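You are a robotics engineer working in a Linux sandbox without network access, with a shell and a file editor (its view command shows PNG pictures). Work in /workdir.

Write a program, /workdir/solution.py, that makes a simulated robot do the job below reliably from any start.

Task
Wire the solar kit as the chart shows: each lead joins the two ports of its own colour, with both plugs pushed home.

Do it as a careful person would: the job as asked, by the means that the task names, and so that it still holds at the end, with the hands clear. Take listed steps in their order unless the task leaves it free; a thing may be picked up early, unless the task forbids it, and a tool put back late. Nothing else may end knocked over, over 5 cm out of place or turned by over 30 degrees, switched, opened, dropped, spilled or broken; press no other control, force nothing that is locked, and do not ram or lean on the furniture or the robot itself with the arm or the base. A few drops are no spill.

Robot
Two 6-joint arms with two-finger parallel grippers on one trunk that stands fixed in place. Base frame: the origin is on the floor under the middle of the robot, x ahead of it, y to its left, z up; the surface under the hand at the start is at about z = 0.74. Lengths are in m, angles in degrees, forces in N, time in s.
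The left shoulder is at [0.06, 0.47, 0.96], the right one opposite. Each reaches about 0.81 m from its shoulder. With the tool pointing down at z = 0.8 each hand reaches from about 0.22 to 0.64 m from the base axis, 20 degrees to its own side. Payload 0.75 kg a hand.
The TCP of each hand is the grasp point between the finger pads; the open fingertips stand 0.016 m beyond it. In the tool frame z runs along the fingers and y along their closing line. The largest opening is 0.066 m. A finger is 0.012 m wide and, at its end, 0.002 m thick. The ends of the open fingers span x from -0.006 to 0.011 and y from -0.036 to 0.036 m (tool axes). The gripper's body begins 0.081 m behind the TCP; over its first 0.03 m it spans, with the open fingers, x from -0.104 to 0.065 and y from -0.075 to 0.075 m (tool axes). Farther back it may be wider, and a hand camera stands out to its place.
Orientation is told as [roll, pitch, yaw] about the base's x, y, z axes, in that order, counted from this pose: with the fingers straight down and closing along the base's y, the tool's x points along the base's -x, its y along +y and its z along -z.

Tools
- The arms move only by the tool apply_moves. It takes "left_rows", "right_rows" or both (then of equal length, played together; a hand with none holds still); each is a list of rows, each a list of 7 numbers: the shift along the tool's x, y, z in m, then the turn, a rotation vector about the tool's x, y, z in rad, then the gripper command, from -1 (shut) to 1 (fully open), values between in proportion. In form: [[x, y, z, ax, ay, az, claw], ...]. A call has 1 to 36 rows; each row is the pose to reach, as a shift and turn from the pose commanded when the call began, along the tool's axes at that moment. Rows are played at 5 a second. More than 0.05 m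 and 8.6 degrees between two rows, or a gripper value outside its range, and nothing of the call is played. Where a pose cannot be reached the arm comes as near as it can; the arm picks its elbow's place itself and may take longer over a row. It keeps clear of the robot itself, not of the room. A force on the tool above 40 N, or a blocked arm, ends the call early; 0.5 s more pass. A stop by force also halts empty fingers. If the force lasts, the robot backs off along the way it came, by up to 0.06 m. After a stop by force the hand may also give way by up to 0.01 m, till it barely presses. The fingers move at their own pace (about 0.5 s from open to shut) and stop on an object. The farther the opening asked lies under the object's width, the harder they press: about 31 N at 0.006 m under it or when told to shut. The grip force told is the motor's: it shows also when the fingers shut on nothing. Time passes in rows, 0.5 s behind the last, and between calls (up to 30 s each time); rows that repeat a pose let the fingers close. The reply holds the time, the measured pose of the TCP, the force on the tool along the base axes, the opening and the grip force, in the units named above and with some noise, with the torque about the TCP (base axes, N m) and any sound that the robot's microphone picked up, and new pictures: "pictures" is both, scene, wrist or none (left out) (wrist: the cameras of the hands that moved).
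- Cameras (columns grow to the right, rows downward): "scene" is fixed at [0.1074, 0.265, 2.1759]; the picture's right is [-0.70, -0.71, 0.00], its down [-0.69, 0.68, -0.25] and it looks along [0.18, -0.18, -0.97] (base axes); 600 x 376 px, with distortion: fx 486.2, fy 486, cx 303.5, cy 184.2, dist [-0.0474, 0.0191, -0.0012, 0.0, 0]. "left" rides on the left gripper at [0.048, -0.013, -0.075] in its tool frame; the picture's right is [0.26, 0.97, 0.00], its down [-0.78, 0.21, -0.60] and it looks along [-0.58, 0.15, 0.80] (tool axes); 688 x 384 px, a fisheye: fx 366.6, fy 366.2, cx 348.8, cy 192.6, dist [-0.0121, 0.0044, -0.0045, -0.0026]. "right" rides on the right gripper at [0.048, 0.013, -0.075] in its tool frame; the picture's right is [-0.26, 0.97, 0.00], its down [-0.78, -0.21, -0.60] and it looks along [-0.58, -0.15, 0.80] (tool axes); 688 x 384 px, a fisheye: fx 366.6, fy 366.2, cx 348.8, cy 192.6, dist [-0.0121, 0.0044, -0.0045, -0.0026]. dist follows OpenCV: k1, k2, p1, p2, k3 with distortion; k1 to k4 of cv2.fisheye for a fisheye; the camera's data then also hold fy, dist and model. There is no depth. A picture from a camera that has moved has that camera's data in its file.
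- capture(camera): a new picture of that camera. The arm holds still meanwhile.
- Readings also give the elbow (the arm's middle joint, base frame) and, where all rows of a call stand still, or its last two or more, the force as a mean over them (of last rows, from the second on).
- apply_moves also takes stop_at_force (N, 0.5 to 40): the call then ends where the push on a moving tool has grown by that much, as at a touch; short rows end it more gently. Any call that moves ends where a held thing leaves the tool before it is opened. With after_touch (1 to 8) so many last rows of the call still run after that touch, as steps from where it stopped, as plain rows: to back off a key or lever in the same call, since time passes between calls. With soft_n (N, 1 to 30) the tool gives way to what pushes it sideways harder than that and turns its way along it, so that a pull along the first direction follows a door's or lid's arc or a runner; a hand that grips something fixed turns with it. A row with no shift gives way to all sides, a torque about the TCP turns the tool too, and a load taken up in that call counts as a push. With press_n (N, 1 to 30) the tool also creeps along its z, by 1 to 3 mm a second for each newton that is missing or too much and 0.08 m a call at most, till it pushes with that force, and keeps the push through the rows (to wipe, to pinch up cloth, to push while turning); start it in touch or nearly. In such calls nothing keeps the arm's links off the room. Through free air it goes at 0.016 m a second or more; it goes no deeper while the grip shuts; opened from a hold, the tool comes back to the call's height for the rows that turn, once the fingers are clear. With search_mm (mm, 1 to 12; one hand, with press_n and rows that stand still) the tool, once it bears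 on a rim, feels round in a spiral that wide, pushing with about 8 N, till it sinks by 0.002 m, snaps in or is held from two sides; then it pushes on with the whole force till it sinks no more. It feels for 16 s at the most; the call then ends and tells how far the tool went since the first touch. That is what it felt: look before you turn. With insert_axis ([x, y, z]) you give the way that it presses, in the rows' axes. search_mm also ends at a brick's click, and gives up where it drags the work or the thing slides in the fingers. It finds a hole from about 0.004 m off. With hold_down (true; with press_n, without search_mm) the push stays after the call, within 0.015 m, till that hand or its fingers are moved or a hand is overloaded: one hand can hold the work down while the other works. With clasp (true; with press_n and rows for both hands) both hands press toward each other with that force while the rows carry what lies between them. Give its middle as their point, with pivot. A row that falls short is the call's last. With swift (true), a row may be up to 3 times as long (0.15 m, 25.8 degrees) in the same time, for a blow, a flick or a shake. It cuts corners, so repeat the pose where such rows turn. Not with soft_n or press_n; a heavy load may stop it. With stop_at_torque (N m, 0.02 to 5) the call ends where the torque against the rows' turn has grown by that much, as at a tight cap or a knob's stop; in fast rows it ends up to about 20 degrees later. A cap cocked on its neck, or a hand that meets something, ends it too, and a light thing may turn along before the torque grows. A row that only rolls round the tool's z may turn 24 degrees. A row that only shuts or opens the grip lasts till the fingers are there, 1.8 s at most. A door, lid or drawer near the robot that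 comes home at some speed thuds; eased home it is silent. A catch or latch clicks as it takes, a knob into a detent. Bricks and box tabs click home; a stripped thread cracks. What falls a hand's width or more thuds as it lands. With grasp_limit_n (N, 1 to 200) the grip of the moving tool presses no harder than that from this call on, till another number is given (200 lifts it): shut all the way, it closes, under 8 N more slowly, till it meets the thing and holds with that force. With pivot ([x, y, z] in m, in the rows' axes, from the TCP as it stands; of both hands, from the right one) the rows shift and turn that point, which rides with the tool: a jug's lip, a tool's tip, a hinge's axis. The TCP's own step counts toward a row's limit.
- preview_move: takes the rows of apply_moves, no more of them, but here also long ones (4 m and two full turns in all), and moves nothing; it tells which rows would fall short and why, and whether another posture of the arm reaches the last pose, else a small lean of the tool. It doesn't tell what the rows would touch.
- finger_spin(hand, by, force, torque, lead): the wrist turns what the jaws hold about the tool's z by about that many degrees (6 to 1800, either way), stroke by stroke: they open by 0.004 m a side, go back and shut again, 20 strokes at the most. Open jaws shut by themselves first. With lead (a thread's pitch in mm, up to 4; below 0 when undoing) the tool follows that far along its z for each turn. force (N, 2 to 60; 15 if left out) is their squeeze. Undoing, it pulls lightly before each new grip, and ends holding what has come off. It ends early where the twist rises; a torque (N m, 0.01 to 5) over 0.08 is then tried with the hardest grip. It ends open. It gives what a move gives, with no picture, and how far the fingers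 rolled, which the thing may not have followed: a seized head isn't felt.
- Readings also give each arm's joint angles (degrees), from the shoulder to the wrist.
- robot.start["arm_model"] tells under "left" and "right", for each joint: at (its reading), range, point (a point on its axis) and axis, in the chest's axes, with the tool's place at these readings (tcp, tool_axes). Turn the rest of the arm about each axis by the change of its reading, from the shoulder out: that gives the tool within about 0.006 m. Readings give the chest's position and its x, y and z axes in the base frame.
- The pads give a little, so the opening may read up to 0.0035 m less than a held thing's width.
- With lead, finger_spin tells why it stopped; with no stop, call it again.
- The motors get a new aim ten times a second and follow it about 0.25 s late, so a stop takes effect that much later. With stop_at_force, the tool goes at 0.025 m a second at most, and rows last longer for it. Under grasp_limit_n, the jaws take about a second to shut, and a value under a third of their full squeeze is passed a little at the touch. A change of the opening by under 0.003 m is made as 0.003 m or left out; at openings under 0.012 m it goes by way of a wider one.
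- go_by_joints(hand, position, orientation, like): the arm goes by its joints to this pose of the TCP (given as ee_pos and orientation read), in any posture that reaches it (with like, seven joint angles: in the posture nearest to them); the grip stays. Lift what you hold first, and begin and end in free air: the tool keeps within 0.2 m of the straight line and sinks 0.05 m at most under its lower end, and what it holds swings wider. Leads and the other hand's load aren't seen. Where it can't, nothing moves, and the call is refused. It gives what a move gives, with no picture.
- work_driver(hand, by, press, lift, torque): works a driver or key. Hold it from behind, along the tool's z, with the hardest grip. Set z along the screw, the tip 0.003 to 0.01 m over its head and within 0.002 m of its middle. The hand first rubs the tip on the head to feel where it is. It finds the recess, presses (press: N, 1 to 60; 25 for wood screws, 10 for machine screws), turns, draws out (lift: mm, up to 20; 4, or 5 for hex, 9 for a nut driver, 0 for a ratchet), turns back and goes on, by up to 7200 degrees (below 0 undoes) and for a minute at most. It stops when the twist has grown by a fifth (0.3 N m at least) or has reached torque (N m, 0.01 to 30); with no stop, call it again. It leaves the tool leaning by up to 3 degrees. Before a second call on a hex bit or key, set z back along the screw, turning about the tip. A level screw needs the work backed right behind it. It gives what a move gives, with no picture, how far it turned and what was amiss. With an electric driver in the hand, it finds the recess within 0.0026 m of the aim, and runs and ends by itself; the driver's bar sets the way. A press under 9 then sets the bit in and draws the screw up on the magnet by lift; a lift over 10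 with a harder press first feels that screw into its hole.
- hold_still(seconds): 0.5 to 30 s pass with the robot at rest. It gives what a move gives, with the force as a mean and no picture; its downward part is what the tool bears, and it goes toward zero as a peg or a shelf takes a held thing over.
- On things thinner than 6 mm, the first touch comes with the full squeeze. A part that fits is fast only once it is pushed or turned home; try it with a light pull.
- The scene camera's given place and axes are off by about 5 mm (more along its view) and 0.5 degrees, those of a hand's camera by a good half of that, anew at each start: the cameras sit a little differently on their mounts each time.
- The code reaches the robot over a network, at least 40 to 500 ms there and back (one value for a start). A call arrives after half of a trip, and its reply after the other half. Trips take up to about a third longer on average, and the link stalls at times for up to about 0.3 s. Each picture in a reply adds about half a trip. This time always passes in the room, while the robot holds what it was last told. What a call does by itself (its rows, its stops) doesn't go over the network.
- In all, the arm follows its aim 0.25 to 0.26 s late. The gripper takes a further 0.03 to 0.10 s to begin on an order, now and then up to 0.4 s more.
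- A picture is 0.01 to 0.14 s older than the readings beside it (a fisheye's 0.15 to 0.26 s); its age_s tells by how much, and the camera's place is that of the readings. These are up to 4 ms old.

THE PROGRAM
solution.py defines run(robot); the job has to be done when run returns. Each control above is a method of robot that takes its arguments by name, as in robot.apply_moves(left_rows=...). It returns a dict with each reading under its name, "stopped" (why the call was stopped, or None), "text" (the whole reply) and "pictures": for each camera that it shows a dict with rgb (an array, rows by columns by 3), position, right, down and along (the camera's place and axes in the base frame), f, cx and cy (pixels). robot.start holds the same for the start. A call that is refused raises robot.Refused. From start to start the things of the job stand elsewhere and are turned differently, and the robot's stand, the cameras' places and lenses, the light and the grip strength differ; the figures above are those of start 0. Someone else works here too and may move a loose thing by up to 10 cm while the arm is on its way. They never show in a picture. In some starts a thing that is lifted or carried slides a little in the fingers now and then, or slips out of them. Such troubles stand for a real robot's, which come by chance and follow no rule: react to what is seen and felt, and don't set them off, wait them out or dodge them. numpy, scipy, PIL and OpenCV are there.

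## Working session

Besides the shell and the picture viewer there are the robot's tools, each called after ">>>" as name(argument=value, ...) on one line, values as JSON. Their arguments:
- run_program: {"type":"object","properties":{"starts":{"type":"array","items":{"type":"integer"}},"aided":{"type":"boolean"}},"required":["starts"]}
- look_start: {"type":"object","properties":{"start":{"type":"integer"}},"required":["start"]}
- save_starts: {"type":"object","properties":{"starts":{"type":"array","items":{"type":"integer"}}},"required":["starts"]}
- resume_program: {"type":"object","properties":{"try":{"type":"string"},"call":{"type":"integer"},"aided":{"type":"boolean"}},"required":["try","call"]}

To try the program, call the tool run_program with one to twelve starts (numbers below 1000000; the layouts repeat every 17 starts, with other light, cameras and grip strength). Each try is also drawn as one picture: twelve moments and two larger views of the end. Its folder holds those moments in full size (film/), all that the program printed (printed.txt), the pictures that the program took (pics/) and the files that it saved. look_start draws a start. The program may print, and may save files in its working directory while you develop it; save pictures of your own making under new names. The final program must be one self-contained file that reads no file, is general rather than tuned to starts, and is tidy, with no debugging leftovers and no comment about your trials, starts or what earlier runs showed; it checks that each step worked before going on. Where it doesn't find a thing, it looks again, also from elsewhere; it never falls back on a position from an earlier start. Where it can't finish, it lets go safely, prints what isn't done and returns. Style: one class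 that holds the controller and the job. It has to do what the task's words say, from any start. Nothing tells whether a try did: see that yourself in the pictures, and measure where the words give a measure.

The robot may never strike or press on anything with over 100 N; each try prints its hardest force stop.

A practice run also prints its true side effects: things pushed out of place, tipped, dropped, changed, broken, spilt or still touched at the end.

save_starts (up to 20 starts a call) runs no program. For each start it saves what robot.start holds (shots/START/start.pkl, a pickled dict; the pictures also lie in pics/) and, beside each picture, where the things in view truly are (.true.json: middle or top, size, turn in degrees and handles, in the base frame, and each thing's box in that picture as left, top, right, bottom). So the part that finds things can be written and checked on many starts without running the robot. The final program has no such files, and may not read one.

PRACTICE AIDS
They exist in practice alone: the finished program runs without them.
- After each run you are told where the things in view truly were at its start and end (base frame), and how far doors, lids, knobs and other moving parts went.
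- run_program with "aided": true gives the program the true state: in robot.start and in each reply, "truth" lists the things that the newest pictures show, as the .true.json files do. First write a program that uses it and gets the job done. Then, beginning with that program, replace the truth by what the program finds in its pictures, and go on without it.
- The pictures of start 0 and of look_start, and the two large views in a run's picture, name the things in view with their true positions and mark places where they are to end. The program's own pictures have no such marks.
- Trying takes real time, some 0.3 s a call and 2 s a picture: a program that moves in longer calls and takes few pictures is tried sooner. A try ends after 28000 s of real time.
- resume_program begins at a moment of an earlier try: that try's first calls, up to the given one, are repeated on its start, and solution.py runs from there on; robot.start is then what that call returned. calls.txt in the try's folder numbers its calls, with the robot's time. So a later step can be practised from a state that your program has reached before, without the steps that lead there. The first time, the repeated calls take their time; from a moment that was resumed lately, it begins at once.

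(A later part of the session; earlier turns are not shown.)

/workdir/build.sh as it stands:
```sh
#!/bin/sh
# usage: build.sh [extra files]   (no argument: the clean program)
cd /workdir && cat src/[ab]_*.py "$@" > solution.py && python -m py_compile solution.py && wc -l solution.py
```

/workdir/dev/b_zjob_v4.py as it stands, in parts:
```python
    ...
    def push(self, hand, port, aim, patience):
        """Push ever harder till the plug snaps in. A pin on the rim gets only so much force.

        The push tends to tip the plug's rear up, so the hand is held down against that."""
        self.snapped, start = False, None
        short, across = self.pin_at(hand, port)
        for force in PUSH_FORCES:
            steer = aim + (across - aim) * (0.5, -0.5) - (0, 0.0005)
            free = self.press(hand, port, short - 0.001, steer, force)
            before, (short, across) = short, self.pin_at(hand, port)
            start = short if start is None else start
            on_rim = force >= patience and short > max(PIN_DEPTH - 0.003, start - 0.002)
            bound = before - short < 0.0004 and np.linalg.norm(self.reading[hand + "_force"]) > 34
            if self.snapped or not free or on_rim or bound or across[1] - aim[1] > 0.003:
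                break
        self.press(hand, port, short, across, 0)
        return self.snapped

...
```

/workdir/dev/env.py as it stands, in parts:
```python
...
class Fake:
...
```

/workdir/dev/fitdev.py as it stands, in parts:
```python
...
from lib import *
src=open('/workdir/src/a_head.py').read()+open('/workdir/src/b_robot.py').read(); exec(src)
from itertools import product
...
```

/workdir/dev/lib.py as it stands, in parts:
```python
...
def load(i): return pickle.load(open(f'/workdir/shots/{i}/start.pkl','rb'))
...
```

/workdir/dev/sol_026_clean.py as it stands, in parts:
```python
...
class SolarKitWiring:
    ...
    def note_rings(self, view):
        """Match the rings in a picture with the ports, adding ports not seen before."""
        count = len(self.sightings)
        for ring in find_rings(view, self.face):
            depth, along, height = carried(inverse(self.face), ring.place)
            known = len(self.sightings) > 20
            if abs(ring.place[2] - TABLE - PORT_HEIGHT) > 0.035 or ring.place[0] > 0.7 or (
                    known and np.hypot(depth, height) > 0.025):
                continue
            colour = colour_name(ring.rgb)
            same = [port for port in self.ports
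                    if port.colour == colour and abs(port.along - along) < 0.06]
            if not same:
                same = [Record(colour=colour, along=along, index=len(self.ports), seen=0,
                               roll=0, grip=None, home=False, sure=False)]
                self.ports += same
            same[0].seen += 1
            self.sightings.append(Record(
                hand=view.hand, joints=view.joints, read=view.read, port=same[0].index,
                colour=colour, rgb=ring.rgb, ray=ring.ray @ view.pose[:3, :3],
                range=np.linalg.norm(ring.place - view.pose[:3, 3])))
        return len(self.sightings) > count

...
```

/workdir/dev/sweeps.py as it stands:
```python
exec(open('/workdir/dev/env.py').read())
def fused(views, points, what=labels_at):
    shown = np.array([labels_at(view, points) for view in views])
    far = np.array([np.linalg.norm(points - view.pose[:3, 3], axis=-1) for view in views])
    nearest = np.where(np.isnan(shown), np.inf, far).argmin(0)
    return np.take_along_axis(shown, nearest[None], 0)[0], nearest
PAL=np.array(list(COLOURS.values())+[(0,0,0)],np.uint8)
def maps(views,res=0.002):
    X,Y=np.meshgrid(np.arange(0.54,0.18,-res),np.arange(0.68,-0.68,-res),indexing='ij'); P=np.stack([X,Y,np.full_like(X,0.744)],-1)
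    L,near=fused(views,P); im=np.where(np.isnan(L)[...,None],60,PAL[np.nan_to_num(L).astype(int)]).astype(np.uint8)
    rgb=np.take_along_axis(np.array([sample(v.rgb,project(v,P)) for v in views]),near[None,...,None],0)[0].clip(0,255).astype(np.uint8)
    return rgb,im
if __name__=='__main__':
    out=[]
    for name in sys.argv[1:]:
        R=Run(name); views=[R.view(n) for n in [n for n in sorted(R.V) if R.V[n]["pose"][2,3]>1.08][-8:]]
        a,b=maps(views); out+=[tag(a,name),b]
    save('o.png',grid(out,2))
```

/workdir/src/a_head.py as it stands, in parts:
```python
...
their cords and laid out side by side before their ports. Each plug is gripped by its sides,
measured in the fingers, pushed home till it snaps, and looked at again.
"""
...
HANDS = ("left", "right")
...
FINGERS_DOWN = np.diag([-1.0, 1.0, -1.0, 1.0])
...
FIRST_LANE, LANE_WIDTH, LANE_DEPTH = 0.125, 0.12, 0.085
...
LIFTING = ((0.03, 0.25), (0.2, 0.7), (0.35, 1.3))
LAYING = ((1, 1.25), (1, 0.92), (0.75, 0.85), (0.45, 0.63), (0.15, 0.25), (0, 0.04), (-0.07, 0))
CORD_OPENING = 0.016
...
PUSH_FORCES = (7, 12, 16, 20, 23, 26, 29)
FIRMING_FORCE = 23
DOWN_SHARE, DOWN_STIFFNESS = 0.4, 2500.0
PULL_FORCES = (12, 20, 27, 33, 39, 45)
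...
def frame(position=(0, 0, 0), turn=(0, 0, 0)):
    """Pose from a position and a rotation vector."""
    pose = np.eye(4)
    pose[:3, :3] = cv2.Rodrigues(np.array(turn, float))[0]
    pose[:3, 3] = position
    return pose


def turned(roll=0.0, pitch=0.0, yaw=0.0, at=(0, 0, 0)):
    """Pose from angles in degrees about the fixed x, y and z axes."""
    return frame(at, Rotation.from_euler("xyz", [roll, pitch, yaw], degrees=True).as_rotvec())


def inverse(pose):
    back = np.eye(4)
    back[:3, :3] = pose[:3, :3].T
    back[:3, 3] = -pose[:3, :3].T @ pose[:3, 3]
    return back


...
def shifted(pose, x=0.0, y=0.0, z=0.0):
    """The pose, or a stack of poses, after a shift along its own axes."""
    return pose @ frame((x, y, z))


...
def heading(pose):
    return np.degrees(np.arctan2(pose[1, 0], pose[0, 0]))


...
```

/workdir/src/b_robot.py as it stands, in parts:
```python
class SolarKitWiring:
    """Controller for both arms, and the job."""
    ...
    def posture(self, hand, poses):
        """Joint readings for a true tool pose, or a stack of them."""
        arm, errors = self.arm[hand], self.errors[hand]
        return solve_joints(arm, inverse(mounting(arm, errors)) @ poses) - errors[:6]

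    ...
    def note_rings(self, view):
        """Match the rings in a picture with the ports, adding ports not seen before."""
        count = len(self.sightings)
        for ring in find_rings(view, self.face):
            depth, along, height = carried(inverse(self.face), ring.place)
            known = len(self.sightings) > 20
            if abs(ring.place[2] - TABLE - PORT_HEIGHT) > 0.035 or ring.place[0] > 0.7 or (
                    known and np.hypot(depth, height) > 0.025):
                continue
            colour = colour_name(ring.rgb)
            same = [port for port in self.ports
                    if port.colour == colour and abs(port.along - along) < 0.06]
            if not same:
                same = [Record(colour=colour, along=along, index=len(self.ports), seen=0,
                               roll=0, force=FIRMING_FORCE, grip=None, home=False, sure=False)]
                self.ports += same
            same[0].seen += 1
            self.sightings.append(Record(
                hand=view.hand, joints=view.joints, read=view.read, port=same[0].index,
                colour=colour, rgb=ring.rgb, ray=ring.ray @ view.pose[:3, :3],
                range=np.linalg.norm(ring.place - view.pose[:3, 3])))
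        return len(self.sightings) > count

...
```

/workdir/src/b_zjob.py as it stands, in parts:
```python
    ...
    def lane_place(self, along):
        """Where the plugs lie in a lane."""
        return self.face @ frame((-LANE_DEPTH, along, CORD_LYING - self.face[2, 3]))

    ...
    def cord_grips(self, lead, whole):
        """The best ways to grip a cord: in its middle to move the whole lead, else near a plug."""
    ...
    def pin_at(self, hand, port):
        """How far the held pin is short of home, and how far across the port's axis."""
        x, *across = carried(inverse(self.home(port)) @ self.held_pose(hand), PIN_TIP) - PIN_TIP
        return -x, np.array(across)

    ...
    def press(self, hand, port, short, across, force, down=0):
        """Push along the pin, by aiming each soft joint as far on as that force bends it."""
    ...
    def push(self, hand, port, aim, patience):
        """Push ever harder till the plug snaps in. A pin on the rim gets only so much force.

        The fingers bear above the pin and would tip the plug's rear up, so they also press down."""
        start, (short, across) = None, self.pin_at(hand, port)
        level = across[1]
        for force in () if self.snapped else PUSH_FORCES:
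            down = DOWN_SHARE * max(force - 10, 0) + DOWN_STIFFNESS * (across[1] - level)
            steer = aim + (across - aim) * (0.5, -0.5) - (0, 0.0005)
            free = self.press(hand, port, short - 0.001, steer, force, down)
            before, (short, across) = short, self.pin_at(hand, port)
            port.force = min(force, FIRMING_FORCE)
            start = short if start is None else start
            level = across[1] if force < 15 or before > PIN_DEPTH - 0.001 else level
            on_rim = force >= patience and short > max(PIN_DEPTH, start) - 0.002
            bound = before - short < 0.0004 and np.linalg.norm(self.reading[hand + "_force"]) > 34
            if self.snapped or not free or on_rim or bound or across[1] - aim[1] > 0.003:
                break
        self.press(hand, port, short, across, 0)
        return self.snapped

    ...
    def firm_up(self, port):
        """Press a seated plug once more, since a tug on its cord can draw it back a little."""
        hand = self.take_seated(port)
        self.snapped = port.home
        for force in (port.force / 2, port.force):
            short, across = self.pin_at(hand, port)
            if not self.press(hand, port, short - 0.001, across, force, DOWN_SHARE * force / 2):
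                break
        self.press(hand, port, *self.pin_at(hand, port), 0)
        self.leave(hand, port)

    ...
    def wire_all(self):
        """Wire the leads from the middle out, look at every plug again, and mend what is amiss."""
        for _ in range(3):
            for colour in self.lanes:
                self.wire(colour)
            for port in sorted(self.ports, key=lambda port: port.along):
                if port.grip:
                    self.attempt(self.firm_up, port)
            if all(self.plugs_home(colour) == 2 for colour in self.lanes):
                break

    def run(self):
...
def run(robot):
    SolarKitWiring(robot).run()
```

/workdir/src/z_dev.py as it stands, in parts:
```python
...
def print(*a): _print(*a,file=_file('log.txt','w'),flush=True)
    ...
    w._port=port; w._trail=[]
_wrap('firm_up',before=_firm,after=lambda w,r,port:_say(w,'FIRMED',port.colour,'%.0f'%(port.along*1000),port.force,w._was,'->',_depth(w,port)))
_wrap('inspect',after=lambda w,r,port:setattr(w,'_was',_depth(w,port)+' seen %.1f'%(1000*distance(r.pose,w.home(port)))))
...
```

>>> save_starts(starts=[100,101,102,103,104,105,106,107,108,109,110,111,112,113,114,115,116])

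```text
shots/100: start.pkl, pics/000_scene.true.json, pics/000_right.true.json, pics/000_left.true.json
shots/101: start.pkl, pics/000_scene.true.json, pics/000_right.true.json, pics/000_left.true.json
shots/102: start.pkl, pics/000_scene.true.json, pics/000_right.true.json, pics/000_left.true.json
shots/103: start.pkl, pics/000_scene.true.json, pics/000_right.true.json, pics/000_left.true.json
shots/104: start.pkl, pics/000_scene.true.json, pics/000_right.true.json, pics/000_left.true.json
shots/105: start.pkl, pics/000_scene.true.json, pics/000_right.true.json, pics/000_left.true.json
shots/106: start.pkl, pics/000_scene.true.json, pics/000_right.true.json, pics/000_left.true.json
shots/107: start.pkl, pics/000_scene.true.json, pics/000_right.true.json, pics/000_left.true.json
shots/108: start.pkl, pics/000_scene.true.json, pics/000_right.true.json, pics/000_left.true.json
shots/109: start.pkl, pics/000_scene.true.json, pics/000_right.true.json, pics/000_left.true.json
shots/110: start.pkl, pics/000_scene.true.json, pics/000_right.true.json, pics/000_left.true.json
shots/111: start.pkl, pics/000_scene.true.json, pics/000_right.true.json, pics/000_left.true.json
shots/112: start.pkl, pics/000_scene.true.json, pics/000_right.true.json, pics/000_left.true.json
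shots/113: start.pkl, pics/000_scene.true.json, pics/000_right.true.json, pics/000_left.true.json
shots/114: start.pkl, pics/000_scene.true.json, pics/000_right.true.json, pics/000_left.true.json
shots/115: start.pkl, pics/000_scene.true.json, pics/000_right.true.json, pics/000_left.true.json
shots/116: start.pkl, pics/000_scene.true.json, pics/000_right.true.json, pics/000_left.true.json
```

```bash
cd /workdir && sed -n 260,330p src/a_plug.py; cat dev/sortsim.py | head -70; cat dev/sw.py
```

```text
    away = 1.0 * sizes if anchor is None else np.linalg.norm(points - anchor, axis=1)

    def walk(starts):
        return np.nan_to_num(dijkstra(steps, indices=starts, min_only=True), posinf=np.nan)

    # The plugs are a lead's thick parts or, where these hardly show, the far ends of its cord.
    along = walk(np.nanargmax(walk(np.where(sizes == sizes.max(), away, np.inf).argmin())))
    ends = (along < 0.03) | (along > np.nanmax(along) - 0.03) & (anchor is None)
    bulk *= (sizes > sizes.max() / 3) & (away > 0.03)
    if bulk.max() > (25 if np.nanmax(along) > 0.37 else 8):
        ends = bulk > bulk.max() / 3
    along = walk(np.flatnonzero(ends))
    first, second = (points[index] for index in minimum_spanning_tree(steps).nonzero())
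    gaps = (first + second)[np.linalg.norm(first - second, axis=1) > 0.005] / 2
    cells = np.round((gaps - places[0, 0]) / (places[1, 1, 0] - places[0, 0, 0])).astype(int)
    over = labels[cells[:, 1], cells[:, 0]]
    return Record(colour=colour, points=points[along < 1], along=along[along < 1], anchor=anchor,
                  buried=gaps[(over >= 0) & (over != LABEL[colour])])


def cord_poses(points, places):
    """Poses that lie along a cord, which is given by its points, near these places."""
    weight = np.exp(-0.5 * (distance_matrix(places, points) / 0.006) ** 2)
    middles = weight @ points / weight.sum(1, keepdims=True)
    offsets = (points - middles[:, None]) @ (1, 1j, 0)
    yaws = np.angle((weight * offsets ** 2).sum(1), deg=True) / 2
    return np.array([turned(yaw=yaw, at=middle) for yaw, middle in zip(yaws, middles)])


def covered(poses, points, back, ahead, aside):
    """How many of the points lie in a box about each pose."""
    x, y, _ = np.moveaxis((points - poses[:, None, :3, 3]) @ poses[:, :3, :3], -1, 0)
    return ((x > -back) & (x < ahead) & (np.abs(y) < aside)).sum(1)
exec(open('/workdir/dev/plan.py').read().split("if __name__=='__main__':\n    out=[]\n    for name in sys.argv[1:]:\n        R,w")[0])
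def canonical(place):
    im=np.zeros((130,60),np.uint8)
    pts=np.array([[20,15],[18,70],[20,105],[30,115],[40,105],[42,70],[40,15]]); cv2.polylines(im,[pts],False,1,2)
    for x in (20,40): cv2.rectangle(im,(x-3,5),(x+3,21),1,-1)
    r,c=np.nonzero(im); return carried(place,np.c_[(13-r)*0.002,(30-c)*0.002,0*r])
for name in sys.argv[1:]:
    R,w=restore(name); w.lanes={}; w.whereabouts={}; w.bad_spots=np.zeros((0,3))
    w.plan_lanes(np.median([p.along for p in w.ports if p.seen>1]))
    views=[R.view(n) for n in [n for n in sorted(R.V) if R.V[n]["pose"][2,3]>1.08][-8:]]
    places = table_places(np.zeros(2), 1.0, w.face[0, 3]); L=fused_labels(views,places); seq=[]
    fused_labels_=fused_labels; fused_labels=lambda v,p:L
    w.sweep=lambda:w.trace(None)
    def carry(way):
        c=way.grip.lead.colour; L[L==LABEL[c]]=-1
        pinch=way.route[-1]@inverse(way.grip.grasp)@way.grip.pinch
        a,b=way.route[-1][:3,3],way.route[3][:3,3]; yaw=np.degrees(np.arctan2(*(b-a)[[1,0]]))
        P=canonical(turned(yaw=yaw,at=(*(a[:2]+0.2*unit((b-a)[:2])),0.743)))
        i=np.round((P[:,:2]-places[0,0,:2])/0.002).astype(int); ok=(i>=0).all(1)&(i[:,0]<L.shape[1])&(i[:,1]<L.shape[0]); i=i[ok]
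        over=(L[i[:,1],i[:,0]]>=0).sum(); L[i[:,1],i[:,0]]=LABEL[c]
        seq.append('%s%s>%.0f(%.0f%s)'%(way.grip.hand[0],c[0].upper(),a[1]*100,way.worth,'!'*bool(over)+'u'*len(way.grip.lead.buried)))
    w.sweep();  w.carry=carry; t=time.time(); w.sort_leads(); w.sweep(); fused_labels=fused_labels_
    print(name,len(seq),' '.join(seq),'left:',[c for c,l in w.leads.items() if not w.is_in_lane(l)],'%.0fs'%(time.time()-t),flush=True)
# sw.py RUN:N ... : the sweep that ended nearest to call N
exec(open('/workdir/dev/sweeps.py').read().split("if __name__")[0])
out=[]
for a in sys.argv[1:]:
    name,n=a.split(':'); R=Run(name); e=min((e for e in R.log['events'] if e['kind']=='sweep'),key=lambda e:abs(e['n']-int(n)))
    a,b=maps([R.view(n) for n in e['views']]); b=np.ascontiguousarray(b); a=np.ascontiguousarray(a)
    px=lambda p:(int(round((0.68-p[1])/0.002)),int(round((0.54-p[0])/0.002)))
    for l in e['leads'].values():
        for p in l['points'][l['along']<0.001]: cv2.circle(b,px(p),0,(0,255,255),-1)
    for c in R.log['events']:
        if c['kind']=='carry' and 0<=c['n']-e['n']<3: cv2.circle(b,px(c['spot'][:3,3]),5,(255,0,255),1)
    out+=[tag(a,'%s %d'%(name,e['n'])),b]
save('o.png',grid(out,2))
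```

```bash
cd /workdir && cat > dev/why.py <<'EOF'
exec(open('/workdir/dev/env.py').read())
def state(run,n):
    w=SolarKitWiring(Fake(int(run.split('start')[1]))); vars(w).update(pickle.load(open(f'/workdir/runs/{run}/ck_{n}.pkl','rb'))); return w
if __name__=='__main__':
    w=state(sys.argv[1],int(sys.argv[2])); lead=w.leads[sys.argv[3]]
    print({h:w.arm[h].points[1] for h in HANDS}, w.face[:3,3], np.degrees(w.errors['left'][:6]))
    out = FIRST_LANE + LANE_WIDTH * np.arange(4); lanes = w.middle + np.r_[-out, 0, out]; places = np.array([w.lane_place(a) for a in lanes])
    for grip in w.cord_grips(lead,True):
        print(grip.hand,'worth',grip.worth,'spot',grip.spot[:3,3],'pinch',heading(grip.pinch),'hold',np.degrees(Rotation.from_matrix((inverse(grip.pinch)@grip.grasp@FINGERS_DOWN)[:3,:3]).as_euler('xyz')))
        def steps(shares): return np.array([frame(grip.length * np.array([x, 0, z])) for x, z in shares])
        laying = shifted(places, 0.025 - 0.92 * grip.length, 0, 0.012)[:, None] @ steps(LAYING)
        pinches = np.hstack([[grip.pinch @ steps(LIFTING)] * len(places), laying])
        leans = np.array(list(product(range(-60, 61, 12), range(-30, 31, 10))))
        holds = np.array([turned(*lean) for lean in leans]) @ inverse(grip.pinch) @ grip.grasp
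        poses = pinches[:, :, None] @ holds
        margin = w.margin(grip.hand, poses)
        worth = np.where(margin > 2, np.minimum(margin, 6) - np.hypot(*leans.T) / 4, -np.inf)
        for a,options,worths,m in zip(lanes,poses,worth,margin):
            route = options[np.arange(len(options)), worths.argmax(1)]
            swing = np.abs(np.diff(w.posture(grip.hand, [grip.grasp, *route]), axis=0)).max(1)
            if m.max(1).min()>-20: print('  %.2f'%a,m.max(1).round(),np.degrees(swing).round())
EOF
python dev/why.py 028_start113 378 green; python dev/sw.py 028_start113:377 028_start113:636
```

```text
{'left': array([0.06, 0.47, 0.96]), 'right': array([ 0.06, -0.47,  0.96])} [0.53 0.   0.78] [-0.81 -0.39  0.14  2.75  0.73 -0.74]
left worth 4.131770831436016 spot [0.23 0.47 0.74] pinch 2.4051921924302175 hold [  0.    30.   -54.47]
  -0.00 [49. 49. 47. -2. 25. 40. 41. 36. 31. 30.] [13. 24. 27. 77. 11. 14. 10. 17. 15.  4.]
  0.12 [49. 49. 47. 41. 47. 51. 53. 46. 40. 39.] [13. 24. 27. 54. 15. 14. 14. 27.  9.  3.]
  0.24 [49. 49. 47. 54. 55. 60. 60. 51. 45. 44.] [13. 24. 27. 61. 14. 21. 28. 20. 10.  3.]
  0.36 [49. 49. 47. 49. 60. 59. 60. 53. 48. 46.] [13. 24. 27. 54.  6. 25. 24. 20. 12.  3.]
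  0.48 [49. 49. 47. 47. 60. 60. 58. 52. 46. 44.] [13. 24. 27. 51. 17. 22. 23. 21. 13.  4.]
left worth 2.6776505775757924 spot [0.23 0.47 0.74] pinch 1.932467625992053 hold [ 13.79 -29.28 102.54]
  0.12 [49. 48. 44. 38. 46. 50. 52. 45. 40. 39.] [13. 24. 27. 55. 18. 16. 16. 28. 10.  3.]
  0.24 [49. 48. 44. 51. 55. 59. 59. 52. 43. 43.] [13. 24. 27. 64.  8.  8. 30. 21. 10.  3.]
  0.36 [49. 48. 44. 45. 60. 60. 56. 53. 48. 46.] [13. 24. 27. 52. 10. 26. 25. 21. 12.  3.]
  0.48 [49. 48. 44. 44. 59. 59. 57. 54. 46. 44.] [13. 24. 27. 41.  7. 23. 24. 21. 13.  4.]
```

View /workdir/dev/o.png

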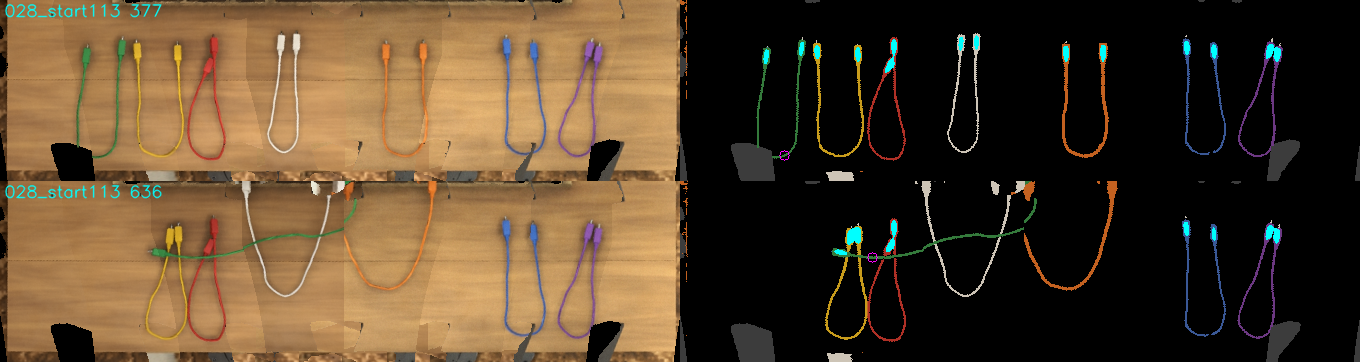

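```bash
cd /workdir && cat > dev/midlane.py <<'EOF'
exec(open('/workdir/dev/why.py').read().split("if __name__")[0])
import re
def feas(w,lead,leans,LAY=LAYING):
    place=np.array([w.lane_place(w.middle)]); best={}
    for grip in w.cord_grips(lead,True):
        def steps(shares): return np.array([frame(grip.length * np.array([x, 0, z])) for x, z in shares])
        laying = shifted(place, 0.025 - 0.92 * grip.length, 0, 0.012)[:, None] @ steps(LAY)
        pinches = np.hstack([[grip.pinch @ steps(LIFTING)], laying])
        holds = np.array([turned(*lean) for lean in leans]) @ inverse(grip.pinch) @ grip.grasp
        m=w.margin(grip.hand, pinches[:, :, None] @ holds)[0]
        best[grip.hand]=max(best.get(grip.hand,-180),m.max(1).min())
    return max(best.values()) if best else np.nan
A=np.array(list(product(range(-60, 61, 12), range(-30, 31, 10))))
B=np.array(list(product(range(-60, 61, 12), range(-30, 31, 10),(0,-20,20))))
C=np.array(list(product(range(-72, 73, 12), range(-40, 41, 10))))
L2=((0.9,1.2),)+LAYING[1:]
rows=[]
for d in sorted(glob.glob('/workdir/runs/02[058]_*/log.txt')):
    run=d.split('/')[-2]
    for line in open(d):
        m=re.match(r'\s*(\d+)\s+\d+ CARRY (\w+) (\w+) at \[\s*(\S+)\s+(\S+)\] (\S+) len 242',line)
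        if m and m[3] in('green','red','purple'):
            try: w=state(run,int(m[1]))
            except Exception as e: continue
            lead=w.leads[m[3]]
            if lead.points[:,1].mean()*w.lanes[m[3]]>0 or abs(lead.points[:,1].mean())<0.06: continue
            rows.append([feas(w,lead,A),feas(w,lead,B),feas(w,lead,C),feas(w,lead,A,L2)])
            if rows[-1][0]<8: print(run,m[1],m[3],m[4],m[5],m[6],np.round(rows[-1]))
rows=np.array(rows); print(len(rows),(rows<=2).sum(0))
EOF
python dev/midlane.py
```

```text
025_start67 421 green 236. 443. 19 [ 6. 15. 28. 23.]
028_start101 269 green 214. 371. 10 [-180.   12.   23.   12.]
028_start113 378 green 230. 472. 2 [-2. 13. 30. 19.]
028_start113 406 green 235. 477. 1 [ 2. 14. 27. 20.]
028_start113 435 green 228. 489. -5 [-180.   13.   23.   13.]
028_start113 464 green 233. 478. 3 [ 1. 14. 31. 20.]
49 [5 0 0 0]
```

```bash
cd /workdir && sed -i 's/^L2=.*/L2=((0.88,1.25),)+LAYING[1:]/; s/rows.append(\[feas(w,lead,A),feas(w,lead,B),feas(w,lead,C),feas(w,lead,A,L2)\])/rows.append([feas(w,lead,A),feas(w,lead,A,L2),feas(w,lead,A,((0.88,1.2),)+LAYING[1:]),feas(w,lead,C,L2)])/; s/if rows\[-1\]\[0\]<8/if min(rows[-1])<16/' dev/midlane.py && python dev/midlane.py
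```

```text
025_start59 285 green 225. 332. 22 [15. 27. 30. 31.]
025_start61 200 green 213. 225. 38 [13. 25. 28. 29.]
025_start67 421 green 236. 443. 19 [ 6. 21. 25. 31.]
028_start101 269 green 214. 371. 10 [-180.   11.   15.   28.]
028_start105 35 green 232. 303. 19 [15. 26. 29. 30.]
028_start113 35 green 222. 251. 26 [15. 27. 30. 30.]
028_start113 378 green 230. 472. 2 [-2. 17. 21. 30.]
028_start113 406 green 235. 477. 1 [ 2. 19. 22. 29.]
028_start113 435 green 228. 489. -5 [-180.   11.   16.   28.]
028_start113 464 green 233. 478. 3 [ 1. 18. 22. 31.]
49 [5 0 0 0]
```

```bash
cd /workdir && python - <<'EOF'
p='src/b_zjob.py'; s=open(p).read()
old=s[s.index("        for force in (port.force / 2, port.force):"):s.index("        self.press(hand, port, *self.pin_at(hand, port), 0)")]
new='''        for force in PUSH_FORCES:
            short, across = self.pin_at(hand, port)
            free = self.press(hand, port, short - 0.001, across, force, DOWN_SHARE * force / 2)
            if not free or np.linalg.norm(self.reading[hand + "_force"]) > FIRM_PUSH:
                break
'''
s=s.replace(old,new)
s=s.replace("            port.force = min(force, FIRMING_FORCE)\n","")
s=s.replace('''"""Wire the leads from the middle out, look at every plug again, and mend what is amiss."""''','''"""Wire the leads from the middle out, go over every plug again, and mend what is amiss."""''')
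open(p,'w').write(s)
p='src/a_head.py'; s=open(p).read()
s=s.replace("FIRMING_FORCE = 23\n","FIRM_PUSH = 29\n")
s=s.replace("LAYING = ((1, 1.25), (1, 0.92), (0.75, 0.85), (0.45, 0.63), (0.15, 0.25), (0, 0.04), (-0.07, 0))","LAYING = ((0.88, 1.25), (1, 0.92), (0.75, 0.85), (0.45, 0.63), (0.15, 0.25), (0, 0.04), (-0.07, 0))")
s=s.replace("pushed home till it snaps, and looked at again.","pushed home till it snaps, and at the end pressed and looked at again.")
open(p,'w').write(s)
p='src/b_robot.py'; s=open(p).read()
s=s.replace("roll=0, force=FIRMING_FORCE, grip=None","roll=0, grip=None")
open(p,'w').write(s)
p='src/z_dev.py'; s=open(p).read()
s=s.replace("port.force,w._was","0,w._was")
open(p,'w').write(s)
EOF
./build.sh src/z_dev.py; python -c "import ast;ast.parse(open('/workdir/solution.py').read())"; grep -n "FIRM\|port.force" solution.py; awk 'length>100' src/[ab]_*.py
```

```text
1675 solution.py
81:FIRM_PUSH = 29
1455:            if not free or np.linalg.norm(self.reading[hand + "_force"]) > FIRM_PUSH:
1639:_wrap('firm_up',before=_firm,after=lambda w,r,port:_say(w,'FIRMED',port.colour,'%.0f'%(port.along*1000),0,w._was,'->',_depth(w,port)))
```

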